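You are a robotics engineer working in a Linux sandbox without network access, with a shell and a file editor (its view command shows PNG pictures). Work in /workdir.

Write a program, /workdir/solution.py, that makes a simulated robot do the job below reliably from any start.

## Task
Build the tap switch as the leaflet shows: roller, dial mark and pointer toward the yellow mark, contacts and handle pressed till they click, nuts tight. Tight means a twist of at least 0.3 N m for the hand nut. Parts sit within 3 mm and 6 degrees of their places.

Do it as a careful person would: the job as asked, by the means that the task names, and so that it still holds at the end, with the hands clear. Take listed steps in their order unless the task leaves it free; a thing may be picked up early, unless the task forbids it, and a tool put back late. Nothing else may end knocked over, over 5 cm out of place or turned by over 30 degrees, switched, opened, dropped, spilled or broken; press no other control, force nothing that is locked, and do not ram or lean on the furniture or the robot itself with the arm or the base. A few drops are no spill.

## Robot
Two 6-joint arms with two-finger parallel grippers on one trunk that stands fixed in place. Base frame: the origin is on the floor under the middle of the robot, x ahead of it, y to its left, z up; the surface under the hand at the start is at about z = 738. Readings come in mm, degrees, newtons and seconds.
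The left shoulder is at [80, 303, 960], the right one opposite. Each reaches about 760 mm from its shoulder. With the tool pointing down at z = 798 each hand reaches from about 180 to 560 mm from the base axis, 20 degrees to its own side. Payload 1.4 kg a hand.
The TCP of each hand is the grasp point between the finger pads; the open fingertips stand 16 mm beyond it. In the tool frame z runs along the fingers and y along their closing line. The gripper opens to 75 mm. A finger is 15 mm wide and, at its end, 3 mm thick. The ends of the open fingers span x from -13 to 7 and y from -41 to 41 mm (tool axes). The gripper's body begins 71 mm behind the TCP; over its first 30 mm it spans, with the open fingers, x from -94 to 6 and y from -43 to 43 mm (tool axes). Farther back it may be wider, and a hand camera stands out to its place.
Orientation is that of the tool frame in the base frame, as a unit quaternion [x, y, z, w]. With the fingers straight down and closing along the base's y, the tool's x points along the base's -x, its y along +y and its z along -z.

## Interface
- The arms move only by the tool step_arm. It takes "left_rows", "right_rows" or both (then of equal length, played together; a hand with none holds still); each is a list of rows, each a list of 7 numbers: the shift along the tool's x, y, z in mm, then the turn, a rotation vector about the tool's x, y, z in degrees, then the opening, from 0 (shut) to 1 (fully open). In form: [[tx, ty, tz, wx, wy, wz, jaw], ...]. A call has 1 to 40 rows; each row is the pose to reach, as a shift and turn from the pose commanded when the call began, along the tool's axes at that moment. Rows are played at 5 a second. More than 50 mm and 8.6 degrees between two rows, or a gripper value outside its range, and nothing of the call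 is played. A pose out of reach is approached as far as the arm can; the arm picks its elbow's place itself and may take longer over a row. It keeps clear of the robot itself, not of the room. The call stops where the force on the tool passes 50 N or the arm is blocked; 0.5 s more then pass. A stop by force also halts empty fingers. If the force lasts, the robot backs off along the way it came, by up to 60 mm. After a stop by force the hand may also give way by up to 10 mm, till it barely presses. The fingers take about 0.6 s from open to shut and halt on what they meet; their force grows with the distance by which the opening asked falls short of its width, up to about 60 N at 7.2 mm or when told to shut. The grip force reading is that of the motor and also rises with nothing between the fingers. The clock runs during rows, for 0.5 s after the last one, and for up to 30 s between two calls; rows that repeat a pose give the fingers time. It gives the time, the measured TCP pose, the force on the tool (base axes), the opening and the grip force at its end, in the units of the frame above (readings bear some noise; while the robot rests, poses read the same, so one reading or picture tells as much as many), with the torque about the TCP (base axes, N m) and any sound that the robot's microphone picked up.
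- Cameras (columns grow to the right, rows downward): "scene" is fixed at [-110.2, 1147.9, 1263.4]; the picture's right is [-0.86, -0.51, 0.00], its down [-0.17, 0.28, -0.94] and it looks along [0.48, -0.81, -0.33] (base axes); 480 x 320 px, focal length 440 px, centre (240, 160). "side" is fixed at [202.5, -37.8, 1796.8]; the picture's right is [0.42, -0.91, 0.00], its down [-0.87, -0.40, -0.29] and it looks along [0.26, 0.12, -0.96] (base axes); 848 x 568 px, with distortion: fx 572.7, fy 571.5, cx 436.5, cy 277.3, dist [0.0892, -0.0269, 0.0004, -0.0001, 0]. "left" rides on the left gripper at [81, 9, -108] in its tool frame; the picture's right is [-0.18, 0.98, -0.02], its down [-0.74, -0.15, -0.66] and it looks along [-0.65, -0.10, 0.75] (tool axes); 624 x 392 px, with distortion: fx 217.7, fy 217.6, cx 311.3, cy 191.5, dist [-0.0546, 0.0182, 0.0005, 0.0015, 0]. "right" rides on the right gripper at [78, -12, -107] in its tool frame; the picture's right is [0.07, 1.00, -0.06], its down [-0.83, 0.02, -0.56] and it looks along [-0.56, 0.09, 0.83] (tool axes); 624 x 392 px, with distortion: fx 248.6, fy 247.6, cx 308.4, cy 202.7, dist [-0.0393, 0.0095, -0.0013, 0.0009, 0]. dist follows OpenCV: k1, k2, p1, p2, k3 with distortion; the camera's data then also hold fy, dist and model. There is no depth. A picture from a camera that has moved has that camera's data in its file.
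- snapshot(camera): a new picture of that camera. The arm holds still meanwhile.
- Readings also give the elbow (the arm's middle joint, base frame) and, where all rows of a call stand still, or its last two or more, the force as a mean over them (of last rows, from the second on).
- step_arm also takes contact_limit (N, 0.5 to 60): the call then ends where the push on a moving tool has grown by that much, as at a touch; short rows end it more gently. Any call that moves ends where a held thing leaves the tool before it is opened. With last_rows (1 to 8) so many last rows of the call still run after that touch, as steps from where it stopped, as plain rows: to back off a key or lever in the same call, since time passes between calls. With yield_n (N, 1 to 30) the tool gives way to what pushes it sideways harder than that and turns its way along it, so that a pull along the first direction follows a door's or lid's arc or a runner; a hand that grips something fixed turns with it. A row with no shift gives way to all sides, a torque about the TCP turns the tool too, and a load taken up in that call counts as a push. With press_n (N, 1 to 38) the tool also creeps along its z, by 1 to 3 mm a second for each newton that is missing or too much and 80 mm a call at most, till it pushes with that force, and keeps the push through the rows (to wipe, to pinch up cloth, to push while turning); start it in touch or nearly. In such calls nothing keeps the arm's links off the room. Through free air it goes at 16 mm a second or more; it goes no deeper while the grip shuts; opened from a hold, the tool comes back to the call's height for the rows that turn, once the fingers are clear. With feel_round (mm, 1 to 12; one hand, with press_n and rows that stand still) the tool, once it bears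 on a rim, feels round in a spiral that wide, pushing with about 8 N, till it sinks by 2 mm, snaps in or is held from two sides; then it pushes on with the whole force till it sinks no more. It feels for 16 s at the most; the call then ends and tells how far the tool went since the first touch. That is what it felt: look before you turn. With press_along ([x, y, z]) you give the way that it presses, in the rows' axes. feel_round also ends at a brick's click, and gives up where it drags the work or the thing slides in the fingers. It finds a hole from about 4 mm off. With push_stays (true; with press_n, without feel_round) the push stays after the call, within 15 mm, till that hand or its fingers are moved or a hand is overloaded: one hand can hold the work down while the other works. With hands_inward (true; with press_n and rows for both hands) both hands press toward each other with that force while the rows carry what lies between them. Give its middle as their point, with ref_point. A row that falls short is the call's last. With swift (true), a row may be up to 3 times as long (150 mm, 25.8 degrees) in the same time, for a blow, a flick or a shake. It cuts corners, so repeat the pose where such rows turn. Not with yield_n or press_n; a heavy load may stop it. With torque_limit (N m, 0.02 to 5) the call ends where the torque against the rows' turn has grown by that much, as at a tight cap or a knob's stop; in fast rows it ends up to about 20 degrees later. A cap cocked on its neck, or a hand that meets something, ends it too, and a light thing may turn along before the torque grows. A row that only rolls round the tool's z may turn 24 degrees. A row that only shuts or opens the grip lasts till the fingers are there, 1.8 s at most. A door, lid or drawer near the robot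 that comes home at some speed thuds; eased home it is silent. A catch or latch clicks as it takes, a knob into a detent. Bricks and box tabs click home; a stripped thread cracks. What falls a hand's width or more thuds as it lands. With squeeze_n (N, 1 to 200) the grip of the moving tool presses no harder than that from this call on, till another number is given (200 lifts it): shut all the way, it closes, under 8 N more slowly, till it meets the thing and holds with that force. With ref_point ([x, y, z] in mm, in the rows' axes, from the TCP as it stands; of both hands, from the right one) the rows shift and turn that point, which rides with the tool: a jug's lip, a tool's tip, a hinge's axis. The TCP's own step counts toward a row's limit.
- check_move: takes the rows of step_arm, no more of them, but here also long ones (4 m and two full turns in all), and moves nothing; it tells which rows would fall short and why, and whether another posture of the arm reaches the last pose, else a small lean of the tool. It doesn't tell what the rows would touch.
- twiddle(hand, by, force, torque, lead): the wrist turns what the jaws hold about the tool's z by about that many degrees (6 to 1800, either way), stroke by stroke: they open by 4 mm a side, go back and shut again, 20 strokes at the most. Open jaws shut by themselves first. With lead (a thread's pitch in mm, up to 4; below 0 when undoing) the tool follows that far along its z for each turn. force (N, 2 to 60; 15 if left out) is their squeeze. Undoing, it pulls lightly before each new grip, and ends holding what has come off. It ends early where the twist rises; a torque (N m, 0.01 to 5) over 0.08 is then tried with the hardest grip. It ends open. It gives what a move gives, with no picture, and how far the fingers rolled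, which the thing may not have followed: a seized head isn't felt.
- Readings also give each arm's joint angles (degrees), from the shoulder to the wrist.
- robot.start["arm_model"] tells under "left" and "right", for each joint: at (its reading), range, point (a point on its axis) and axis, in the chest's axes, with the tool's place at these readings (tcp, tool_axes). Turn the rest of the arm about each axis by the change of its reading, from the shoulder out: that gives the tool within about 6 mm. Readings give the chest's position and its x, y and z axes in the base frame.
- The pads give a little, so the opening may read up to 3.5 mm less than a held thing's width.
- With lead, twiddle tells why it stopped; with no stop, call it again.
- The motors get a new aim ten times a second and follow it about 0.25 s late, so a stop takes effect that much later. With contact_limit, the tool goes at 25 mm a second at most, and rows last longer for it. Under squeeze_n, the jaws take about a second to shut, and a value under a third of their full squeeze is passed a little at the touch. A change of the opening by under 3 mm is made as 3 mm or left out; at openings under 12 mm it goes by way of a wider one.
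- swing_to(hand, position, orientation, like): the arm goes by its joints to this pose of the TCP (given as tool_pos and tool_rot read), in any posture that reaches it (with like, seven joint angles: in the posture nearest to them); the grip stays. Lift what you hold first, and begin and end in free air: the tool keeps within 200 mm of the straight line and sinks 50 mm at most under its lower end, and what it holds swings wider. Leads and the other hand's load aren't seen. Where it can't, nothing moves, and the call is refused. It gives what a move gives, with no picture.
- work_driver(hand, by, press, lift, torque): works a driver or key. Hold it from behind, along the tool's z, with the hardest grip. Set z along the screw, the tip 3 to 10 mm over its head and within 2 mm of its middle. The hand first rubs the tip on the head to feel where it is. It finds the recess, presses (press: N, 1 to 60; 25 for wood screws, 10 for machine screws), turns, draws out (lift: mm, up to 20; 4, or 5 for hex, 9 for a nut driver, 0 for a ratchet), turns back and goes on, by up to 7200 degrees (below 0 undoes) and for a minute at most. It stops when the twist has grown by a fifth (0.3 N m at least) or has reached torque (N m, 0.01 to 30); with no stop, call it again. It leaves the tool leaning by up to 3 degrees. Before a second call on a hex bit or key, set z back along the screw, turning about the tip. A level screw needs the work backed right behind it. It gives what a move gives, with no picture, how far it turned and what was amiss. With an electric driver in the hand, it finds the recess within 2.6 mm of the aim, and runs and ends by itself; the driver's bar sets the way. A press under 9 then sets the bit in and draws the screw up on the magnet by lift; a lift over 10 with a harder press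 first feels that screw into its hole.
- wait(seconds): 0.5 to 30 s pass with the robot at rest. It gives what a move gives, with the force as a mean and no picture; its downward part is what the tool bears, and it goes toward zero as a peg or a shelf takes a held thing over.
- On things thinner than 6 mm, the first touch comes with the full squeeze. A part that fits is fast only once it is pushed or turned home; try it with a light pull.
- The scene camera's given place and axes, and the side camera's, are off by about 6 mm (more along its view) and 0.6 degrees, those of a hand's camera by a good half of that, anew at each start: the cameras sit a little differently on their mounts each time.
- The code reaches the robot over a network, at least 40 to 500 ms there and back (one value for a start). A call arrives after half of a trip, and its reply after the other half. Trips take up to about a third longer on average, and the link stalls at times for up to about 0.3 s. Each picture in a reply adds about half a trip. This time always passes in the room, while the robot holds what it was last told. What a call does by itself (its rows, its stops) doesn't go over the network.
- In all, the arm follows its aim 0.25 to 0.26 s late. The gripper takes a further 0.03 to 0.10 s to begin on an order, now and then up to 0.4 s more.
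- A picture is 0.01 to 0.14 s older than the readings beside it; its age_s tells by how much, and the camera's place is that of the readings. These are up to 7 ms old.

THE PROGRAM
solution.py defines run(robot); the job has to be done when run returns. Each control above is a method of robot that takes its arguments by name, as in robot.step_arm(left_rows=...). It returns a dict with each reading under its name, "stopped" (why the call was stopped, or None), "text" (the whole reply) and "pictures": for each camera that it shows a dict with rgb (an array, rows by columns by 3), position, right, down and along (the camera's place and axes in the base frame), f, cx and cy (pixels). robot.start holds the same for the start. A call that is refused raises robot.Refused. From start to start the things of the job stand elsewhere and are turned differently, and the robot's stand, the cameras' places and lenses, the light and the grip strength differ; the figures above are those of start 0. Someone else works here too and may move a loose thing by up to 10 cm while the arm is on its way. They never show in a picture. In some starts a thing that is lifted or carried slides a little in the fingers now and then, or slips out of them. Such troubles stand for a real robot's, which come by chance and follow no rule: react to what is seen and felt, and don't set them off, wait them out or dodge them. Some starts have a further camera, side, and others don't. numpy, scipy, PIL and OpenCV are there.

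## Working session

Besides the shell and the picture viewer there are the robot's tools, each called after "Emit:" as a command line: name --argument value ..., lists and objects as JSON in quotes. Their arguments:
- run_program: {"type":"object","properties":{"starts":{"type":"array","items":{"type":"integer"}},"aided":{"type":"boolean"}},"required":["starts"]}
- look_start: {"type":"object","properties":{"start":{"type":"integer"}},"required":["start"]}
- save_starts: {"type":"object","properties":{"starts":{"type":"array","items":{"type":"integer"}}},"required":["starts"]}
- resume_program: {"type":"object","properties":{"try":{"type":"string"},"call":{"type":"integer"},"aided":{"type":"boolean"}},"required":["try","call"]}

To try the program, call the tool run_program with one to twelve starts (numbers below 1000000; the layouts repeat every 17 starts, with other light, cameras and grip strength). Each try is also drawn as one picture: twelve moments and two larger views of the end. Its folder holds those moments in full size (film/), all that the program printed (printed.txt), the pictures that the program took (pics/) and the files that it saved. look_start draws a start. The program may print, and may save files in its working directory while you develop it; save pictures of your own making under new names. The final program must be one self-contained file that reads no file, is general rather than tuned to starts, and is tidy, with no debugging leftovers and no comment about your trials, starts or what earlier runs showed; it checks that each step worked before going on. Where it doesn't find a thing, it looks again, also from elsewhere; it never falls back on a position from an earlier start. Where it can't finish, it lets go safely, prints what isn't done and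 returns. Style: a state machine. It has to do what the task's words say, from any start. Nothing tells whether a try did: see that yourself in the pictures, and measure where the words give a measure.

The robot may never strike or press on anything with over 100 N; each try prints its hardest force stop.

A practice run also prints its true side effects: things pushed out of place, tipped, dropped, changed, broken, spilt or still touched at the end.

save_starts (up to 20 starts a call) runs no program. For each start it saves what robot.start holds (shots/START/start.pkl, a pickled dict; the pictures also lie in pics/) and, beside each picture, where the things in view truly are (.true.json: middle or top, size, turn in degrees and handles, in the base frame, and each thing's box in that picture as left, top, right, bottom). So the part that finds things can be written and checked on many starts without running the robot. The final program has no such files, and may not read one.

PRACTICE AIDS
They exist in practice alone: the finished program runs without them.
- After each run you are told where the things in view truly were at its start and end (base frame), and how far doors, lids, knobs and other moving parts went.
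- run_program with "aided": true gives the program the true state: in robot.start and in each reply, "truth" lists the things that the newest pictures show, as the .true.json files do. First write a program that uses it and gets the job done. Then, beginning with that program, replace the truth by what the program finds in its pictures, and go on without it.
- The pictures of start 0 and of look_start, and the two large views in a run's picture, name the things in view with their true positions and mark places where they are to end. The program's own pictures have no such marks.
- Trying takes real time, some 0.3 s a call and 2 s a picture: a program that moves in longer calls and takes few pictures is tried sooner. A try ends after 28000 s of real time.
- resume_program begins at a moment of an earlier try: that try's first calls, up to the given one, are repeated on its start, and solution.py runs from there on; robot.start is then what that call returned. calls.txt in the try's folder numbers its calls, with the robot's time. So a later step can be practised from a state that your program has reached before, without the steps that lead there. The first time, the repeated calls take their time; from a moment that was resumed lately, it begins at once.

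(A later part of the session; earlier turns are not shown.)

```bash
cd /workdir && ls runs | tail -5 && cat build.sh && cat lg.sh && wc -l src/* && cat runs/062_start114/printed.txt | head -30
```

```text
058_start277
059_start114
060_start114
061_start114
062_start114
#!/bin/bash
# build.sh [extra python lines...]  |  build.sh final
cd /workdir
if [ "$1" = final ]; then cat src/*.py | grep -v '^ *note(' > solution.py
else cat src/*.py dev/wrap.py > solution.py; for l in "$@"; do echo "$l" >> solution.py; done; fi
python3 -c "compile(open('solution.py').read(),'s','exec')" && wc -l solution.py
#!/bin/bash
# lg.sh run [regex]
grep -v ' STATE ' /workdir/runs/$1/notes.txt | grep -E "${2:-.}" | sed -E 's/ +/ /g; s/\[ /[/g; s/ \]/]/g; s/array//g; s/-0\.([] ])/0\1/g; s/\.([] ,])/\1/g' | cut -c1-${W:-170}
    94 src/a_geometry.py
   119 src/b_shapes.py
    52 src/c_kinematics.py
   196 src/d_view.py
   229 src/e_arm.py
   145 src/f_parts.py
    81 src/g_scene.py
   260 src/h_bench.py
   324 src/i_plan.py
   525 src/j_job.py
  2025 total
APPROACH: the left arm fell short of its aim
TIGHTEN: the right arm fell short of its aim
```

```bash
cd /workdir && cat src/c_kinematics.py
```

```text
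# ---------------------------------------------------------------- kinematics

DOWN = rot("y", 180)
PINCH = np.array([0.0, 0.0, 11.0])  # where the pads hold, in the tool's frame
JOINT_AXES = "zyyyzx"
LINKS = [shift(20) @ rot("y", -90), shift(264), shift(245, 0, 60), shift(74), shift(),
         shift(166.3, 0, -44) @ rot("y", 90)]
JOINT_LOW = np.array([-145.0, -88, 18, -88, -88, -118])
JOINT_HIGH = np.array([145.0, 118, 175, 88, 88, 118])
ELBOW_LIMITS = 42, 30, 22  # tried in turn: the straighter the elbow, the less reliable the readings
STIFFNESS = np.array([80.0, 80, 80, 40, 10, 10]) * 1000 * np.pi / 180  # N mm per degree
TRUNK_FRONT, TRUNK_BOTTOM, TRUNK_TOP = 186.0, 800.0, 876.0  # with a margin; the trunk overhangs the table


def off_trunk(points):
    """How far points lie in front of the room that the trunk needs, which recedes below it."""
    return points[..., 0] - TRUNK_FRONT + np.clip(TRUNK_BOTTOM - points[..., 2], 0, 26)


def chain(root, joints):
    """The frames of the six joints and of the tool."""
    frames = [root + np.zeros(np.shape(joints)[:-1] + (4, 4))]
    for i, (axis, link) in enumerate(zip(JOINT_AXES, LINKS)):
        frames.append(frames[-1] @ rot(axis, np.asarray(joints)[..., i]) @ link)
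    return frames


def pushing(root, joints, force):
    """The commands with which the soft joints, at each row of angles, make the fingers exert a force (N)."""
    frames = np.array(chain(root, joints))
    axes = np.array([frame[:, :3, "xyz".index(axis)] for frame, axis in zip(frames, JOINT_AXES)])
    torques = (np.cross(axes, point(frames[-1], PINCH) - frames[:6, :, :3, 3]) * force).sum(-1)
    return joints + torques.T / STIFFNESS


def solve_joints(root, T):
    """Joint angles for tool poses; for a pose that is too far the elbow comes out straight."""
    T = inverse(root) @ T
    wrist = point(T, (-44, 0, -166.3))
    azimuth = heading(wrist)
    local = rot("z", -azimuth) @ T
    z = local[..., :3, 2]
    yaw, pitch = np.degrees(np.arcsin(np.clip(z[..., 1], -1, 1))), np.arctan2(-z[..., 2], z[..., 0])
    roll = heading((rot("z", -yaw) @ rot("y", -np.degrees(pitch)) @ local)[..., 1:3, 1])
    out, up = length(wrist[..., :2]) - 20 - 74 * np.cos(pitch), wrist[..., 2] + 74 * np.sin(pitch)
    upper, fore, crank = 264, np.hypot(245, 60), np.arctan2(60, 245)
    bend = np.arccos(np.clip((out ** 2 + up ** 2 - upper ** 2 - fore ** 2) / (2 * upper * fore), -1, 1))
    shoulder = np.arctan2(out, up) - np.arctan2(fore * np.sin(bend), upper + fore * np.cos(bend))
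    elbow = bend + crank
    return np.stack([azimuth, *np.degrees([shoulder, elbow, pitch + np.pi / 2 - shoulder - elbow]), yaw, roll], -1)
```

```bash
cd /workdir && cat src/e_arm.py
```

```text
# ---------------------------------------------------------------- an arm

FULL_OPENING = 75.0
FINGERTIP = 14.5  # how far the shut fingers reach beyond the tool's origin
HAULING_LIFTS = np.array([6.0, 14.0])  # N, the least and the most that the hand bears of a load that it drags
PUSHES = 16, 28, 38, 44  # N, tried in turn on a part that has to click
FRICTION_LAG = np.array([0.1, 0.28, 0.08, 0.1, 0.12, 0.12])  # degrees by which a moving joint trails
# How far the mount, the joints and the tool tend to be, and may be, from where the motors reckon them.
ERROR_MEAN = np.r_[0, 0, 0, 0, -1.1, 0, 0, 1.75, 0, 0, 0, 0, 1.3, 0, -0.3, 0, -0.1, 0]
ERROR_SPREAD = np.r_[6, 6, 4, 0.4, 0.5, 0.5, 0.3, 0.5, 0.6, 3, 2, 2.5, 1, 0.8, 1.5, 0.25, 0.25, 0.25]


class Setback(Exception):
    """A step did not work and has to be planned anew."""


@lru_cache(64)
def gripper(width):
    heel, knuckle, root = (-67.9, 2.1, -58), (5.8, 7.5, -12.5), (6.1, 2.1, -53.4)
    tip = [(5.6, 0.1, 14.5), (-7, 0.1, 14.3), (5.6, 2.8, 14.5), knuckle, root, heel]
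    back = [(5.8, 1, -12.5), knuckle, (6.1, 24.4, -53.4), root, (-30, 6, -58)]
    fingers = [Solid((np.array(piece) + (0, width / 2, 0)) * (1, side, 1), DARK)
               for side in (1, -1) for piece in (tip, back)]
    span = width / 2 + 28
    sliders = [prism(rectangle(-30, 9, -span, span), -75, -51), prism(rectangle(-94, -30, -span, span), -75, -56)]
    body = [prism(rectangle(-94, 9, -45, 45), -101, -64), turned([(32, -101), (32, -140)], x=-44)]
    return Shape(fingers + sliders + body)


class Arm:
    """An arm with its camera. Poses are true ones; `errors` tells how the motors' readings differ from them."""

    def __init__(self, robot, hand):
        self.robot, self.hand, self.side = robot, hand, 1 if hand == "left" else -1
        self.mount = shift(*robot.start["chest position"]) @ shift(60, 300 * self.side)
        self.berth = shift(250, 480 * self.side, 960) @ rot("z", 45 * self.side) @ DOWN  # where it is out of the way
        self.errors, self.heard = ERROR_MEAN, ""
        self.take(robot.start)
        self.aim, self.jaw = self.reading, FULL_OPENING
        self.elbow_limit = ELBOW_LIMITS[0]
        self.partner = None
        self.mishaps = []  # tool poses of moves that went wrong
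        self.adrift = True  # the robot's own aim may differ from self.aim
        self.eye = inverse(self.reading) @ View(robot.start["pictures"][hand]).pose

    def take(self, reply):
        q, side = reply[f"{self.hand}_joint angles"], self.side
        self.joints = np.array([-side * q[0], q[1], q[3], q[4], side * (q[5] - 90), -side * q[6]])
        turn = Rotation.from_quat(reply[f"{self.hand}_tool_rot"]).as_matrix()
        self.reading = pose(reply[f"{self.hand}_tool_pos"], turn)
        self.rounding = inverse(chain(self.mount, self.joints)[-1]) @ self.reading
        self.width = reply[f"{self.hand}_width"]
        self.twist, self.load = reply[f"{self.hand}_ft_torque"][2], -reply[f"{self.hand}_wrist_force"][2]
        self.heard += str(reply.get("heard", ""))
        return reply

    def forward(self, joints, errors):
        return chain(nudged(self.mount, errors[:6]), joints + errors[6:12])[-1] @ nudged(np.eye(4), errors[12:])

    @property
    def pose(self):
        return self.forward(self.joints, self.errors) @ self.rounding

    @property
    def strain(self):
        """How many degrees each joint trails its command."""
        return solve_joints(self.mount, self.aim) - self.joints

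    @property
    def is_parked(self):
        return length((self.pose - self.berth)[:3, 3]) < 60

    @property
    def may_stretch(self):
        return self.elbow_limit == ELBOW_LIMITS[-1]

    def solve(self, T):
        """Motor angles for tool poses, and how many degrees they keep from their limits (below 0: out of reach)."""
        flange = T @ inverse(nudged(np.eye(4), self.errors[12:]))
        true = solve_joints(nudged(self.mount, self.errors[:6]), flange)
        joints, low = true - self.errors[6:12], np.r_[JOINT_LOW[:2], self.elbow_limit, JOINT_LOW[3:]]
        return joints, np.minimum(np.minimum(true, joints) - low, JOINT_HIGH - joints).min(-1)

    @lru_cache(64)
    def cloud(self, width, step=16):
        """Points on the gripper and its camera."""
        camera = Solid(self.eye[:3, 3] + 20 * unit(np.array(list(itertools.product((-1, 0, 1), repeat=3)))))
        solids = gripper(min(width, FULL_OPENING)).solids[:-1] + [camera]
        return np.vstack([solid.skin(step if solid.tone else 1.5 * step) for solid in solids])

    def play(self, aims, **options):
        """Commands poses, as the motors reckon them, one row each; steps that are too long are divided."""
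        rows = [self.aim]
        for aim in aims:
            step = difference(aim, rows[-1])
            rows += list(between(rows[-1], aim, int(max(length(step[:3]) / 48, length(step[3:]) / 8.4)) + 1))
        for i in range(1, len(rows), 40):
            batch = np.array(rows[i:i + 40])
            steps = difference(inverse(self.aim) @ batch, np.eye(4))
            table = np.column_stack([steps, np.full(len(steps), self.jaw / FULL_OPENING)]).round(4).tolist()
            reply = self.take(self.robot.step_arm(**{f"{self.hand}_rows": table}, **options))
            fell_short, self.aim = "out of reach" in reply["text"], batch[-1]
            if reply["stopped"] or fell_short:  # both arms are then told to stay where they are
                for arm in self, self.partner:
                    arm.take(reply)
                    arm.aim, arm.adrift = arm.reading, True
            if fell_short:
                raise Setback(f"the {self.hand} arm fell short of its aim")
            if "left the tool" in reply["text"] and not self.jaw:
                raise Setback(f"the {self.hand} hand lost its hold")
            if reply["stopped"]:
                break
        return reply

    def follow(self, poses, force=(0, 0, 0), trim=0.0, **options):
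        """Moves through poses, leading the soft joints so that the tool also exerts the force (N)."""
        poses = np.array(poses)
        poses[:, 0, 3] += np.maximum(7 - off_trunk(point(poses, PINCH)), 0)  # the fingers skirt the trunk
        targets = self.solve(poses)[0]
        aims, lead = pushing(self.mount, targets, force) + trim, np.zeros(6)
        for aim, step in zip(aims, np.diff([self.joints, *targets], axis=0)):
            lead = np.clip(lead + 2 * step, -FRICTION_LAG, FRICTION_LAG)
            aim += lead
        return self.play(chain(self.mount, np.clip(aims, JOINT_LOW, JOINT_HIGH))[-1], **options)

    def line(self, T, speed=100, **options):
        """Moves straight to a pose at so many mm a second."""
        count = int(length(T[:3, 3] - self.pose[:3, 3]) * 5 / speed) + 1
        return self.follow([*between(self.pose, T, count), T], **options)

    def travel(self, T, relief, load=(), clearance=22):
        """Moves to a pose, rising only as far as the things on the way demand. The load is points on the tool."""
        self.relax()
        start, end = self.solve(self.pose)[0], np.clip(self.solve(T)[0], JOINT_LOW, JOINT_HIGH)
        count = int(max(abs(end - start).max() / 7, length(T[:3, 3] - self.pose[:3, 3]) / 35)) + 2
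        way = self.forward(np.linspace(start, end, count), self.errors)
        cloud = np.vstack([self.cloud(round(max(self.jaw, self.width))), np.reshape(load, (-1, 3))])
        needed = np.pad(np.maximum(clearance - relief.gap(apply(way, cloud), 20), 0), 1, "edge")
        way = shift(z=np.max([needed[:-2], needed[1:-1], needed[2:]], 0)) @ way
        up, down = (int(length(A[:3, 3] - B[:3, 3]) / 22) + 1 for A, B in ((self.pose, way[0]), (way[-1], T)))
        reply = self.follow([*between(self.pose, way[0], up), *way, *between(way[-1], T, down + 1), T])
        if reply["stopped"]:
            raise Setback(f"the {self.hand} arm was stopped: {reply['stopped']}")

    def settle(self, T, tolerance, tries=4):
        """Corrects what friction has left between the tool and a pose."""
        trim = np.zeros(6)
        for _ in range(tries):
            if length((T[:3, 3] - self.pose[:3, 3]) / tolerance) < 1:
                break
            trim += 0.5 * (self.solve(T)[0] - self.solve(self.pose)[0])
            self.follow([T], trim=np.clip(trim, -1.5, 1.5))

    def lower(self, home):
        """Sinks toward a pose in steps till it is there or held up, and tells how far above it the tool stays."""
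        while True:
            aim = max(self.pose[2, 3] - home[2, 3] - 11, -3)
            self.line(shift(z=aim) @ home, 25)
            height = self.pose[2, 3] - home[2, 3]
            note("lower", aim, difference(self.pose, home))
            if aim == -3 or height > aim + 4:
                return height

    def rub(self, T, reach):
        """Slides to and fro through a pose under a light push, each time in another direction."""
        t = np.linspace(0, np.pi, 37)[1:]
        swing = reach * np.sin(6 * t)
        self.follow([*shift(swing * np.cos(t), swing * np.sin(t)) @ T, T], (0, 0, -2))

    def haul(self, poses):
        """Drags a half-lifted load through poses in short steps. At each, the force grows till the tool catches up."""
        counts = np.int32(length(np.diff(point(poses, PINCH), axis=0)) / 10) + 1
        steps, force = [poses[0], *itertools.chain(*map(between, poses, poses[1:], counts))], np.zeros(3)
        for _ in range(10 + 4 * len(steps)):
            self.follow(steps[:1], force)
            lag = point(steps[0] - self.pose, PINCH)
            note("leg", force, -lag, spy(self), wrap(heading((steps[0] @ inverse(poses[0]))[:2, 0])))
            growth = *0.2 * lag[:2], np.clip(0.5 * lag[2], *0.3 * (HAULING_LIFTS - self.load))
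            force, before = np.clip(force + np.clip(growth, -2, 2), -25, 25), force
            if length(force - before) < 1.2:
                del steps[0]
            if not steps or length(lag / (20, 20, 9)) > 1:  # it is there, or stuck, or has slid in the fingers
                break
        self.play(between(self.aim, self.reading, 5))

    def press_home(self):
        """Builds up a push where the tool stands and takes it off again, harder each time, till something clicks."""
        ramp = np.outer([0.2, 0.4, 0.6, 0.8, 1, 1, 1, 1, 0.7, 0.4, 0.1, 0], (0, 0, -1))
        lowest = self.pose[2, 3] - 2  # a tool that sinks further is sliding past the part
        for force in PUSHES:
            if "snap" not in self.heard and self.pose[2, 3] > lowest:
                with contextlib.suppress(Setback):  # near its trunk the robot may not command the whole push
                    self.follow([self.pose] * len(ramp), force * ramp)
                self.relax()
                note("pressed", force, self.pose[:3, 3], self.heard)
        return "snap" in self.heard

    def relax(self):
        """Commands the present pose outright, so that the aim is known again after the robot has moved by itself."""
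        if self.adrift:
            self.aim = self.reading
            position, turn = self.aim[:3, 3].tolist(), Rotation.from_matrix(self.aim[:3, :3]).as_quat().tolist()
            with contextlib.suppress(self.robot.Refused):
                self.take(self.robot.swing_to(hand=self.hand, position=position, orientation=turn))
                self.adrift = False

    def grip(self, opening, **options):
        self.jaw = min(opening, FULL_OPENING)
        return self.play([self.aim] * 2, **options)

    def look(self, table):
        view = View(self.robot.snapshot(camera=self.hand)["pictures"][self.hand])
        view.arm, view.joints, view.rounding = self, self.joints, self.rounding
        view.pose = self.pose @ self.eye
        view.free = 1 - view.stencil(gripper(round(self.width)), self.pose, 2)
        view.balance(table)
        return view

    def find_eye(self, table):
        """Finds the camera's true place on the hand from the fingers' outline."""
        self.grip(50)
        view = self.look(table)
        view.free[:] = 1
        found = fit(view, gripper(self.width), self.pose, spread(4, 4, 4, 0.35, 0.35, 0.35), (), 22, (6, 4, 2.5, 1.5))
        if found.score > 0.5:
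            self.eye = inverse(found.pose) @ view.pose
        return found.score > 0.5
```

```bash
cd /workdir && cat src/i_plan.py
```

```text
# ---------------------------------------------------------------- planning

PLAY = 7.0  # room between an open finger and the part
LAST_RESORT = 100.0  # the cost of a move that is made only if there is no other
WORK_PLACE = np.array([325.0, 0.0])  # where both hands reach all over the base from straight above


@dataclass
class Move:
    """A hand takes hold of a part and brings it along a way of poses."""
    cost: float
    arm: Arm = None
    part: Part = None
    grasp: np.ndarray = None  # the tool's pose in the part's frame
    width: float = 0.0
    way: list = ()
    seat: np.ndarray = None  # the pose on the base where the way ends, if it does
    sweep: float = 0.0  # how far the hand can roll from its grasp
    hold: "Move" = None  # how the other hand meanwhile holds the base down

    @property
    def tool(self):
        return self.way[0] @ self.grasp

    def follow(self, displacement):
        self.way[0] = displacement @ self.way[0]


@dataclass
class Nudge:
    """Shut fingers, led through the tool poses, pull a part over the table to about the outcome."""
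    cost: float
    arm: Arm
    part: Part
    tools: np.ndarray
    outcome: np.ndarray

    @property
    def tool(self):
        return self.tools[0]

    def follow(self, displacement):
        self.tools = drawn_in(self.arm, displacement @ self.tools)


def cheapest(moves):
    return min(moves, key=lambda move: move.cost, default=Move(np.inf))


def first_possible(moves, otherwise=Move(np.inf)):
    return next((move for move in moves if move.cost < np.inf), otherwise)


def effort(arm, tools, openings, relief, step=8, margins=(3, 9)):
    """How awkward each pose of the tool is: infinite if it is out of reach or would touch something."""
    costs = np.full(tools.shape[:-2], np.inf)
    downward = tools[..., 2, 2] < -0.5
    tools, openings = tools[downward], np.broadcast_to(np.round(openings), downward.shape)[downward]
    leeway = np.minimum(arm.solve(tools)[1], arm.solve(shift(z=25) @ tools)[1] + 2)
    prices = np.where(leeway > 2, 1 / np.maximum(leeway, 2) + 0.5 * (1 + tools[:, 2, 2]), np.inf)
    mishaps = sum((length(tools[:, :3, 3] - T[:3, 3]) < 15) & (abs(tools - T)[:, :3, :3].max((1, 2)) < 0.3)
                  for T in arm.mishaps)
    prices += np.where(mishaps < 3, 1.5 * mishaps, np.inf)
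    for opening in np.unique(openings):
        chosen = np.flatnonzero((openings == opening) & np.isfinite(prices))
        for some in np.array_split(chosen, 1 + len(chosen) // 150):
            points = apply(tools[some], arm.cloud(opening, step))
            prices[some] += np.select([~relief.clear(points, margin) for margin in margins], [np.inf, 0.5])
    costs[downward] = prices
    return costs


def push_effort(arm, tools):
    """A hard push is commanded far beyond the tool's pose. It is awkward if that comes too near the trunk."""
    aims = chain(arm.mount, pushing(arm.mount, arm.solve(tools)[0], -PUSHES[-1] * Z))[-1]
    return np.maximum(TRUNK_FRONT - apply(aims, arm.cloud(20, 30))[..., 0].min(-1), 0) / 50


def eased(tools, most):
    """Tool poses with the gripper's heel raised off the table; the held part leans by that angle, up to the most."""
    excess = np.clip(np.degrees(np.arcsin(np.clip(tools[..., 2, 0], -1, 1))) - 36, 0, most)
    return tools @ shift(*PINCH) @ rot("y", -excess) @ shift(*-PINCH)


def drawn_in(arm, tools):
    """Once the arm may stretch fully, tool poses that are a little too far are drawn in till it reaches them."""
    tools, inward = tools.copy(), unit((arm.mount - tools)[..., :3, 3] * (1, 1, 0))
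    for _ in range(15 * arm.may_stretch):
        tools[..., :3, 3] += 2 * inward * (arm.solve(tools)[1] < 2.5)[..., None]
    return tools


class Router:
    """Finds the cheapest chain of moves that fits a part of one kind, setting it down in between where need be.

    A hold is an arm with one of the kind's grasps. For each hold, `onward` is the cost of all that follows."""

    def __init__(self, bench, arms, kind, base_pose, reserved=()):
        self.bench, self.arms, self.kind, self.base_pose, self.reserved = bench, arms, kind, base_pose, reserved
        taken = [part.seat[:3, 3] for part in bench.fitted(kind)]
        seats = np.vstack([kind.twins(s) for s in kind.seats if all(length(s[:3, 3] - t) > 10 for t in taken)])
        relief = Relief(bench.table, []) if reserved else bench.relief()
        costs = self.holds(base_pose @ seats, relief) + np.tile(kind.drawbacks, len(arms))
        costs = np.maximum(costs, self.holds(shift(z=kind.entry) @ base_pose @ seats, relief))
        costs[:, np.tile(kind.grasps[:, 2, 2] > -0.99, len(arms))] = np.inf  # parts are fitted from straight above
        for arm, own in zip(arms, np.hsplit(costs, len(arms))) if kind.clicks else ():
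            own[own < np.inf] += push_effort(arm, (base_pose @ seats[:, None] @ kind.grasps)[own < np.inf])
        self.onward, self.seats = costs.min(0), list(seats[costs.argmin(0)])
        self.goals = base_pose @ seats[costs.argmin(0)]

    def holds(self, poses, relief, lean=0, **options):
        """The cost of each hold at each pose of a part."""
        tools = eased(poses[:, None] @ self.kind.grasps, lean)
        slant = 0.7 if self.kind.shape.is_big else 0.27  # the jaws close about level, but a big part may lie aslant
        tools[abs(tools[..., 2, 1]) > slant] = np.eye(4)
        return np.hstack([effort(arm, tools, self.kind.widths + 2 * PLAY, relief, **options) for arm in self.arms])

    def spots(self, relief):
        """The roomiest spot in each field of the table."""
        fields = np.mgrid[260:590:10, -450:450:10].reshape(2, 3, 11, 6, 15).transpose(1, 3, 2, 4, 0).reshape(18, -1, 2)
        room = np.minimum(relief.room(fields), 130) - 0.05 * length(fields - fields.mean(1, keepdims=True))
        return fields[np.arange(18), room.argmax(1)][room.max(1) > 45]

    def add_stopovers(self):
        """Also considers setting the part down on the way. While room is reserved, it has to be set down."""
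        heightened = [(shape, shift(z=12) @ T) for shape, T in self.bench.things()]  # there is room to keep well clear
        kind, relief = self.kind, self.bench.relief(extra=[*self.reserved, *heightened])
        stops, putting, taking = [], [], []
        rests = [UPRIGHT] if kind.shape.is_big else [rest for rest in kind.rests if rest[2, 2] > -0.5]
        for (x, y), rest in itertools.product(self.spots(relief), rests):
            poses = shift(x, y, self.bench.table) @ rot("z", TURNS) @ shift(*-point(rest, kind.shape.middle)[:2]) @ rest
            crowding = np.select([~relief.clear(apply(poses, kind.skin), margin) for margin in (24, 44)], [np.inf, 0.3])
            put, take = (self.holds(poses, relief, lean, step=20, margins=(12, 24)) for lean in (9, 0))
            take = take + np.tile(kind.drawbacks, len(self.arms))
            stops.append(poses)
            putting.append(put + crowding[:, None] + length((x, y) - WORK_PLACE) / 2000)
            taking.append(take if len(kind.twins(rest)) == 1 else np.broadcast_to(take.min(0), take.shape))
        if stops:
            stops, putting, taking = np.vstack(stops), np.vstack(putting), np.vstack(taking)
            onward = self.onward
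            for _ in range(4):
                detours = 1 + putting + (taking + onward).min(1, keepdims=True)
                onward = np.minimum(self.onward, detours.min(0))
            for hold in np.flatnonzero((onward < self.onward) | bool(self.reserved)):
                stop = detours[:, hold].argmin()
                self.onward[hold], self.goals[hold], self.seats[hold] = detours[stop, hold], stops[stop], None

    def first_move(self, part):
        kind, poses = self.kind, self.kind.twins(part.pose)
        costs = self.holds(poses, self.bench.relief([part])) + np.tile(kind.drawbacks, len(self.arms)) + self.onward
        costs += length(self.goals[:, :3, 3] - part.pose[:3, 3]) / 2000
        costs -= np.hstack([(poses[:, None] @ kind.grasps)[..., :3, 0] @ arm.pose[:3, 0] / 20 for arm in self.arms])
        twin, hold = np.unravel_index(costs.argmin(), costs.shape)
        arm, grasp = divmod(hold, len(kind.grasps))
        return Move(costs[twin, hold], self.arms[arm], part, kind.grasps[grasp], kind.widths[grasp],
                    [poses[twin], self.goals[hold]], self.seats[hold])

    def remoteness(self, T):
        """How far the nearest grasp of a part is from the nearer shoulder."""
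        pinches = point(T @ self.kind.grasps, PINCH)
        return min(length((pinches - arm.mount[:3, 3])[:, :2]).min() for arm in self.arms)

    def nudge(self, part):
        """A pull with shut fingers that leaves a part better placed: nearer, freer or, for the plate, turned."""
        kind, T, table, moves = self.kind, part.pose, self.bench.table, []
        is_plate, stretched = kind is self.bench.kinds.plate, self.arms[0].may_stretch
        relief = lane = self.bench.relief([part])
        pulls = [(kind.shape.middle, shift(*step) @ T) for r in (40, 75) for step in circle(r, 0, n=12)]
        if is_plate:
            lane = Relief(table, self.bench.things([part]))
            pulls = [(70 * end * X, T @ shift(-14 * end) @ rot("z", turn) @ shift(14 * end))
                     for end in (-1, 1) for turn in (-60, -40, 40, 60)]
        tilts, stances = np.r_[10:40:10, 41.5:60:3], DOWN @ rot("z", [-90, 0, 90])
        if stretched and self.remoteness(T) < 500:  # it is not too far, so the hand has to get at it in a tight spot
            tilts, stances = np.r_[-20:40:15], np.vstack(rot("x", [[-25], [0], [25]]) @ DOWN @ rot("z", TURNS[::2]))
        turns = rot("y", -tilts[:, None]) @ stances @ shift(*-PINCH)
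        for hook, after in pulls:
            on_table = after[0, 3] > min(T[0, 3], 280) and abs(after[1, 3]) < max(abs(T[1, 3]), 420)
            if not (on_table and lane.clear(apply(between(T, after, 4), kind.skin), 2).all()):
                continue
            start, pull = point(T, hook), point(after, hook) - point(T, hook)
            skin = apply(T, kind.skin) - start
            rim = -(skin @ unit(pull))[abs(np.cross(skin, unit(pull))[:, 2]) < 9].min()
            start[2] = max(start[2] + skin[:, 2].min(), table + 0.7 * min(np.ptp(skin[:, 2]), 24))
            afterward = (self.holds(kind.twins(after), relief) + self.onward).min()
            if stretched and self.remoteness(after) < max(self.remoteness(T) - 15, 560):  # a step on the way at least
                afterward = min(afterward, LAST_RESORT + self.remoteness(after) / 30)
            gaps = () if afterward == np.inf else (18, 10, 2, -6) if stretched or is_plate else [18]
            for arm, behind in itertools.product(self.arms, gaps):
                track = np.linspace(start - unit(pull) * (rim + behind), start + pull - unit(pull) * (rim + 4), 4)
                wanted = (shift(*track.T) @ rot("z", heading(track - arm.mount[:3, 3])))[:, None, None] @ turns
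                tools = drawn_in(arm, wanted)
                costs = effort(arm, tools, 0, relief, 12) + length((tools - wanted)[..., :3, 3]) / 3
                costs += np.maximum(-tools[..., :3, 0] @ unit(pull), 0)  # the fingers' slanted edge pushes outward
                roll = costs.min(1).max(0).argmin()
                cost = costs.min(1).max(0)[roll] + afterward - behind / 10 + length(track[-1] - arm.mount[:3, 3]) / 100
                moves.append(Nudge(cost, arm, part, tools[range(4), costs[:, :, roll].argmin(1), roll], after))
        return cheapest(moves)


def plan_press(bench, arms, part):
    """The best way to put shut fingers on top of a fitted part."""
    T, moves = bench.base.pose @ part.seat, []
    grasps = shift(z=part.kind.shape.corners[:, 2].max() + FINGERTIP) @ DOWN @ rot("z", TURNS)
    for arm in arms:
        costs = effort(arm, shift(z=Relief.HEADROOM) @ T @ grasps, 0, bench.relief([part]))
        costs += push_effort(arm, T @ grasps)
        moves.append(Move(costs.min(), arm, part, grasps[costs.argmin()], 0, [T]))
    return cheapest(moves)


def plan_hold(bench, arm, nut):
    """The best way to hold the base down with shut fingers, clear of the other arm and the nut that it turns."""
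    T = bench.base.pose
    spots = bench.calibration.scale * flat([(-72 * np.sign(nut.seat[0, 3]), y) for y in (-45, 45)], 0)
    leans = rot("z", TURNS[:, None, None]) @ rot("y", [[15], [25], [35]]) @ DOWN @ rot("z", TURNS[::3])
    grasps = (shift(*spots.T)[:, None, None, None] @ leans @ shift(z=-FINGERTIP)).reshape(-1, 4, 4)
    costs = effort(arm, shift(z=Relief.HEADROOM) @ T @ grasps, 0, bench.relief())
    grasps, costs, cloud = grasps[np.isfinite(costs)], costs[np.isfinite(costs)], arm.cloud(0, 30)
    hands = apply(inverse(arm.mount) @ T @ grasps, [*cloud[cloud[:, 2] < -50], (-44, 0, -200)])
    lane = apply(inverse(arm.mount), np.linspace((T @ nut.seat)[:3, 3], arm.partner.mount[:3, 3], 9))
    lane = np.vstack(apply(rot("z", -arm.side * np.array([0, 12, 24])), lane))  # also while the hand swings in
    room = np.min([length((share * hands - p)[..., :2]).min(1) for share in (0.6, 0.8, 1) for p in lane], 0)
    return cheapest(Move(cost + 200 / gap, arm, bench.base, grasp, 0, [T])
                    for cost, gap, grasp in zip(costs, room, grasps) if gap > 115)


def plan_twist(bench, arms, nut):
    """The hand and the grasp with which a nut can be turned in long strokes."""
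    T, width, moves = bench.base.pose @ nut.seat, nut.kind.widths[0], []
    grasps = shift(z=12) @ DOWN @ shift(*-PINCH) @ rot("z", np.arange(0, 720, 5))
    for rank, arm in enumerate(arms):
        hold = plan_hold(bench, arm.partner, nut) if nut.tries < 3 else Move(np.inf)
        costs = effort(arm, T @ grasps, width + 2 * PLAY, Relief(bench.table, []))
        for first, after in np.flatnonzero(np.diff(np.pad(costs < np.inf, 1))).reshape(-1, 2):
            sweep = 5 * (after - 1 - first)
            if sweep >= 20:
                cost = 100 / sweep + 0.1 * rank + min(hold.cost, 3) + np.floor(costs[first])
                moves.append(Move(cost, arm, nut, grasps[first], width, [T], sweep=sweep, hold=hold))
    return cheapest(moves)


def trailing(T, hook, track):
    """The poses of the base while a stud is led along a track: it swivels about a point near the other stud."""
    arm = -1.9 * hook * (1, 1, 0)
    tail, poses = point(T, hook + arm), []
    for p in track:
        tail = p + unit(tail - p) * length(arm)
        poses.append(shift(*p) @ rot("z", heading(tail - p) - heading(arm)) @ shift(*-hook))
    return np.array(poses)


def plan_tow(bench, arms):
    """The best way to tow the base to the work place by a stud, and the parts that lie in it."""
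    base, kind, plans = bench.base, bench.kinds.base, []
    half = kind.shape.corners.max(0)[:2]

    def in_the_way(points, way, margin):
        distances = length(np.maximum(abs(apply(inverse(way), points)[..., :2]) - half, 0)).min(1)
        margins = np.linspace(min(distances[0] - 2, margin), 2 * margin, len(way))
        return (distances < np.clip(margins, 1, 1.5 * margin)).any()

    for side, bow in itertools.product((-1, 1), (0, -60, 60, -120, 120)):
        chosen = (side * kind.grasps[:, 0, 3] > 0) & (kind.grasps[:, 2, 2] < -0.6) & (kind.grasps[:, 2, 0] < 0.1)
        grasps = kind.grasps[chosen]
        hook = point(grasps[0], PINCH)
        start = point(base.pose, hook)
        end, t = np.r_[WORK_PLACE, start[2]], np.linspace(0, 1, 23)[:, None]
        for _ in range(8):
            track = start + t * (end - start) + 2 * t * (1 - t) * bow * np.cross(Z, unit(end - start))
            way = trailing(base.pose, hook, track)
            miss = WORK_PLACE - way[-1, :2, 3]
            end[:2] += miss
        blocking = [part for part in bench.loose if in_the_way(apply(part.pose, part.kind.skin), way, 20)]
        cost = (abs(bow) + length(end - start)) / 300 + length(miss)
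        cost += sum(part.kind.shape.radius / 20 for part in blocking)
        if not any(in_the_way(apply(T, shape.solids[0].skin(20)), way, 14) for shape, T in bench.fixtures):
            rest = Shape([solid for solid in kind.shape.solids if length((solid.middle - hook)[:2]) > 5])
            reliefs = [Relief(bench.table, [(rest, T), *bench.riders(T)]) for T in way[::11]]
            pulls = unit(np.gradient(point(way, hook), axis=0))[::11]
            clutter = bench.relief([base, *blocking, *bench.fitted()])
            for arm in arms:  # a pull along the pads may draw the stud out from between them
                costs = [effort(arm, T @ grasps, 30, relief, 16) + ((T @ grasps)[:, :3, 0] @ pull) ** 2
                         for T, relief, pull in zip(way[::11], reliefs, pulls)]
                grazes = ~clutter.clear(apply(way[::2, None] @ grasps, arm.cloud(30, 20)), 14).all(0)
                costs = np.maximum.accumulate(costs) + kind.drawbacks[chosen] + 3 * grazes
                for stage, price in (2, 0), (1, 3):  # the grasp serves all the way, or else half of it
                    move = Move(cost + price + costs[stage].min(), arm, base, grasps[costs[stage].argmin()], 8)
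                    move.way = way if stage == 2 and length(end - start) < 200 else way[:12]
                    plans.append((move, way, blocking))
    return min(plans, key=lambda plan: plan[0].cost, default=(Move(np.inf), [], []))


def plan_part(bench, arms, parts, base_pose, reserved=()):
    """The best move that brings any of these parts, all of one kind, nearer to its seat."""
    router = Router(bench, arms, parts[0].kind, base_pose, reserved)
    move = cheapest(map(router.first_move, parts))
    if reserved or move.cost > 1.2:
        router.add_stopovers()
        move = cheapest(map(router.first_move, parts))
    return move if move.cost < np.inf else cheapest(map(router.nudge, parts))


def plan_next(bench, arms):
    """The base has to come to the work place, over a cleared way; then the parts follow in the leaflet's order."""
    if length(bench.base.pose[:2, 3] - WORK_PLACE) > 30 and not bench.fitted(bench.kinds.spacer):
        tow, way, blocking = plan_tow(bench, arms)
        if tow.cost < np.inf:
            reserved = [(bench.kinds.base.shape, T) for T in way[::2]]
            groups = ([part for part in blocking if part.kind is kind] for kind in bench.kinds.order)
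            return first_possible((plan_part(bench, arms, parts, way[-1], reserved) for parts in groups if parts), tow)
    return plan_part(bench, arms, bench.due, bench.base.pose)


def plan_freeing(bench, arms):
    """A move that takes away the nearest of the neighbours that hem in a part whose turn it is."""
    middles = np.array([point(part.pose, part.kind.shape.middle) for part in bench.due])
    reserved = [(Shape([turned([(130, 0), (130, 10)])]), shift(*middle)) for middle in middles]
    gaps = {part: length((apply(part.pose, part.kind.skin)[:, None] - middles)[..., :2]).min()
            for part in bench.loose if part not in bench.due}
    return first_possible(plan_part(bench, arms, [part], bench.base.pose, reserved)
                          for part in sorted(gaps, key=gaps.get) if gaps[part] < 130)
```

```bash
cd /workdir && sed -n 1,270p src/j_job.py
```

```text
# ---------------------------------------------------------------- the job

class State(Enum):
    SURVEY = auto()
    FIND_BASE = auto()
    PLAN = auto()
    INSPECT = auto()
    SEARCH = auto()
    TOW = auto()
    APPROACH = auto()
    NUDGE = auto()
    PICK_UP = auto()
    SET_DOWN = auto()
    INSERT = auto()
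    PRESS = auto()
    VERIFY = auto()
    PRESS_AGAIN = auto()
    TIGHTEN = auto()
    RECOVER = auto()
    FINISH = auto()


# x, distance from the middle line, z and forward tilt of the hand for the pictures that cover the table
LOOKOUTS = ((300, 380, 1000, 0), (430, 380, 1000, 15), (555, 360, 975, 25), (500, 120, 975, 25), (430, 130, 1000, 15),
            (300, 130, 1000, 0))
SLIDING = spread(6, 4, 6, 1, 12, 4)  # how a part may slide and swivel between the pads


class Job:
    """A state machine: each state has a method of its name, which returns the next state."""

    def __init__(self, robot):
        self.robot = robot
        self.arms = [Arm(robot, hand) for hand in HANDS]
        self.arms[1].partner, self.arms[0].partner = self.arms
        self.bench = Bench(self.arms)
        self.arm, self.move, self.held = self.arms[0], None, None
        self.leads = []  # places where a missing part may be
        self.random = np.random.default_rng(0)
        self.patience = 120  # plans that may still be made

    def run(self, state=State.SURVEY):
        while state:
            note("STATE", state.name, job=self)
            try:
                state = getattr(self, state.name.lower())()
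            except (Setback, self.robot.Refused, ValueError) as setback:
                note(traceback.format_exc()) if isinstance(setback, ValueError) else 0
                print(f"{state.name}: {setback}")
                self.patience -= 3
                state = None if state is State.FINISH else State.RECOVER if self.patience > -20 else State.FINISH

    # ---- helpers

    def park(self, arm):
        if not arm.is_parked:
            arm.travel(arm.berth, self.bench.relief())

    def call_up(self, arm):
        """Makes room for an arm to work. The arm that was last at work goes out of the way first."""
        if not arm.partner.is_parked:
            for each in self.both_arms():
                self.park(each)
        self.arm = arm
        return arm

    def look_from(self, arm, T):
        self.call_up(arm).jaw = FULL_OPENING
        arm.travel(T, self.bench.relief())
        return arm.look(self.bench.table)

    def look_over(self, arm):
        turn = rot("z", self.random.uniform(-25, 25) if self.bench.base else 0)
        return [self.look_from(arm, shift(x, y * arm.side, z) @ rot("y", -tilt) @ DOWN @ turn)
                for x, y, z, tilt in LOOKOUTS]

    def look_at(self, arm, place, count, nearest=False):
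        """Views of a place from postures that differ as much as they can, or else just enough."""
        stances = itertools.product(TURNS, range(-45, 31, 15), (-20, 0, 20), (260, 320, 400))
        turn, tilt, lean, distance = np.transpose(list(stances))
        stand_off = shift(*(-arm.eye[:3, 3] - np.outer(distance, (-0.27, 0, 0.96))).T)
        tools = shift(*place) @ rot("z", turn) @ rot("y", tilt) @ rot("x", lean) @ DOWN @ stand_off
        (joints, leeway), (x, y, z) = arm.solve(tools), tools[:, :3, 3].T
        fine = (leeway > 8) & (z > self.bench.table + 145) & (y * arm.side > -200) & (x > 280) & (x < 560)
        fine[fine] = self.bench.relief().gap(apply(tools[fine], arm.cloud(FULL_OPENING, 30)), 20) > 20
        close = fine & (tilt > -45) & (distance < 400)
        fine = close if close.sum() >= 3 * count else fine
        tools, joints = tools[fine], joints[fine]
        novelty = self.random.uniform(0.8, 1, len(tools)) * (70 if nearest else 200)
        for _ in range(min(count, len(tools))):
            best = np.argmax(novelty - 0.2 * abs(joints - arm.joints).max(1))
            yield self.look_from(arm, tools[best])
            novelty = np.minimum(novelty, length((joints - joints[best]) * (1, 1, 1, 2, 2, 0.7)))

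    def both_arms(self):
        return self.arm, self.arm.partner

    def forget(self, part):
        if part in self.bench.parts:
            self.leads = [point(part.pose, part.kind.shape.middle)]
            self.bench.parts.remove(part)

    def sight_held(self, view, held, doubt, slide):
        """Looks for the part between the fingers, at about a pose in the tool's frame."""
        arm, view = self.arm, copy.copy(view)
        view.free, axes = np.ones_like(view.free), np.kron(np.eye(2), arm.pose[:3, :3])
        fingers = [(gripper(round(arm.width)), arm.pose)]
        return fit(view, self.move.part.kind.shape, arm.pose @ held, axes @ doubt @ axes.T, fingers, slide)

    def carry(self, T):
        """Takes the held part to a pose, and sees how it now sits in the fingers."""
        arm, part = self.arm, self.move.part
        arm.travel(T @ inverse(self.held), self.bench.relief([part]), apply(self.held, part.kind.skin))
        view = arm.look(self.bench.table)
        kept = self.sight_held(view, self.held, spread(2, 0.5, 1.5, 0.5, 2, 1), 8)
        slid = self.sight_held(view, self.held, SLIDING, 20)
        for sinking in (8, 16) if 0 < kept.score < 0.45 else ():
            slid = best_fit([slid, self.sight_held(view, shift(*-sinking * arm.pose[2, :3]) @ self.held, SLIDING, 8)])
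        found = slid if slid.score > kept.score + 0.2 else kept
        note("in hand", kept.score * 100, slid.score * 100, found.share * 100, difference(inverse(arm.pose) @ found.pose, self.held), arm.width, view=view, items=[(part.kind.shape, found.pose)])
        if found.score > 0.2:
            self.held = inverse(arm.pose) @ found.pose
        elif found.share > 0.1 and len(self.move.way) > 1:
            raise Setback(f"the {part.kind.name} doesn't sit right in the fingers")
        part.pose = arm.pose @ self.held
        return view

    def sight_seat(self, view, seat):
        found = self.bench.sight_base(view)
        note("base", found.score * 100, found.share * 100, difference(found.pose, self.bench.base.pose), view=view, items=[(self.bench.kinds.base.shape, found.pose)])
        if found.score < self.bench.SURE:
            self.bench.base_moved = True
            raise Setback("the base is not where it was")
        return found.pose @ seat

    def touch(self, home, height):
        """Brings the tool over a pose, just clear of a height, and lowers it. Tells how far above the pose it stays."""
        arm, above = self.arm, shift(z=height + 3) @ home
        arm.follow([shift(z=max(above[2, 3] - arm.pose[2, 3], 0)) @ arm.pose, above, above])
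        arm.settle(above, (0.8, 0.8, 2), 3)
        return arm.lower(home)

    def screw_down(self, start, roll):
        """Runs a nut down in long strokes, and in small steps where it resists. Gives the twist that it has taken."""
        arm, move, turned, wary, twists = self.arm, self.move, 0, 0, [0]

        def roll_by(degrees, **options):
            tools = start @ rot("z", roll + np.linspace(0, degrees, int(abs(degrees) / 8) + 2)[1:])
            return arm.follow([*tools, tools[-1]], **options)

        while turned < 3600 and len(twists) < 12 and max(twists) < 2 * TIGHT:
            if roll > move.sweep - 4:
                if wary:  # the base may have yielded to the twist
                    start = shift(*0.7 * (arm.pose - start)[:2, 3]) @ start
                back = roll // LOBE * LOBE or roll  # whole lobes, so that the shutting fingers don't turn the nut
                arm.grip(move.width + 2 * PLAY)
                roll_by(-back)
                roll -= back
            if arm.jaw:
                arm.grip(0, squeeze_n=200)
            if abs(arm.width - move.width) > 5:
                raise Setback("the fingers missed the hand nut")
            stroke, before = 4 if wary else move.sweep - roll, arm.pose
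            stopped = roll_by(stroke, torque_limit=1.0 if wary else 0.4)["stopped"]
            if stopped:
                self.bear_down()
                stroke = wrap(heading((inverse(start) @ arm.pose)[:2, 0]) - roll - stroke / 2) + stroke / 2
            if stroke > 120:  # the tool has gone about half way round the stud, which it has to stay in line with
                start = shift(*0.7 * ((before + arm.pose) / 2 - start)[:2, 3]) @ start
                note("centre", start[:2, 3], (arm.pose - before)[:2, 3])
            roll, turned, resists = roll + stroke, turned + max(stroke, 4), arm.twist > TIGHT / 2
            note("stroke", wary, roll, turned, arm.width, arm.twist * 100, difference(arm.pose, start @ rot("z", roll)), arm.strain[5], bool(stopped), arm.heard)
            wary = 2 if stopped or resists else max(wary - 1, 0)
            twists = twists + [arm.twist] * resists if wary else [0]
        return max(twists)

    def bear_down(self):
        if self.move.hold.arm:
            self.move.hold.arm.follow([self.move.hold.tool] * 4, np.outer([3, 7, 11, 12], -Z))

    @contextlib.contextmanager
    def base_held(self):
        """Meanwhile the other hand holds the base down, if there is room for it."""
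        hold, arm = self.move.hold, self.move.hold.arm
        note("hold", hold.cost, hold.arm and hold.tool[:3, 2:].T.ravel())
        if arm is None:
            yield
            return
        try:
            arm.jaw = 0
            arm.travel(shift(z=25) @ hold.tool, self.bench.relief())
            arm.line(hold.tool, 40)
            self.bear_down()
            note("holding", difference(arm.pose, hold.tool))
            yield
        finally:
            note("held", difference(arm.pose, hold.tool))
            arm.line(arm.pose @ shift(z=-22), 40)
            self.park(arm)

    def let_go(self, rise):
        if abs(self.arm.strain).max() > 1.2:
            self.arm.follow([self.arm.pose])
        self.arm.grip(self.move.width + 2 * PLAY)
        self.held = None
        self.arm.line(shift(z=rise) @ self.arm.pose)

    def release(self, rise):
        """Lets go of the part and gives a view of it. If it clings to a finger, it is put back and let go anew."""
        arm, bench, part = self.arm, self.bench, self.move.part
        tool, hanging = arm.pose, shift(y=[-PLAY, PLAY]) @ self.held
        for _ in range(4):
            self.let_go(rise)
            view = arm.look(bench.table)
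            found = best_fit(self.sight_held(view, T, spread(2, 2, 2, 4, 4, 4), 8) for T in hanging)
            note("cling", part.kind.name, found.score * 100, found.share * 100, bench.locate(part, [view], 6).score * 100, view=view, items=[(part.kind.shape, found.pose)])
            if found.score < bench.SURE or found.score < bench.locate(part, [view], 6).score + 0.15:
                return view
            arm.line(tool, 40)
            arm.grip(0, squeeze_n=10)
        raise Setback(f"the {part.kind.name} clings to a finger")

    # ---- states

    def survey(self):
        """Finds the base, calibrates the arms on it, and finds the parts."""
        bench, views = self.bench, []
        for arm in self.arms:
            for y, z in (300, 900), (220, 930), (380, 880):
                self.call_up(arm).travel(shift(330, y * arm.side, z) @ rot("y", 10) @ DOWN, bench.relief())
                if arm.find_eye(bench.table):
                    break
            views += self.look_over(arm)
        if not bench.discover_base(views):
            self.patience -= 25
            raise Setback("the base is not to be seen")
        closer = [view for arm in self.both_arms() for view in self.look_at(arm, bench.base.pose[:3, 3], 4)]
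        bench.calibrate(views + closer)
        self.leads = bench.discover(views + closer)
        if not bench.fixtures:
            bench.fixtures = [(STAND, part.pose) for part in bench.loose if part.kind is bench.kinds.plate]
            bench.discover_leaflet(views)
        return State.PLAN

    def find_base(self):
        """Calibrates the arms on the base, after it has been moved."""
        bench, place = self.bench, self.bench.base.pose[:3, 3]
        views = [view for arm in self.both_arms() for view in self.look_at(arm, place, 4)]
        if not bench.discover_base(views):
            return State.SURVEY
        bench.calibrate(views)
        self.leads = bench.discover(views)
        return State.PLAN

    def plan(self):
        """Chooses what comes next."""
        bench = self.bench
        self.patience, self.move = self.patience - 1, None
        if self.patience <= 0:
            return State.FINISH
        if bench.base_moved:
            return State.FIND_BASE
        for part in bench.fitted():
            if not part.fast and part.tries < 3:
                part.tries += 1
                is_nut = part.kind is bench.kinds.nut
                planner, state = (plan_twist, State.TIGHTEN) if is_nut else (plan_press, State.PRESS_AGAIN)
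                self.move = planner(bench, self.both_arms(), part)
```

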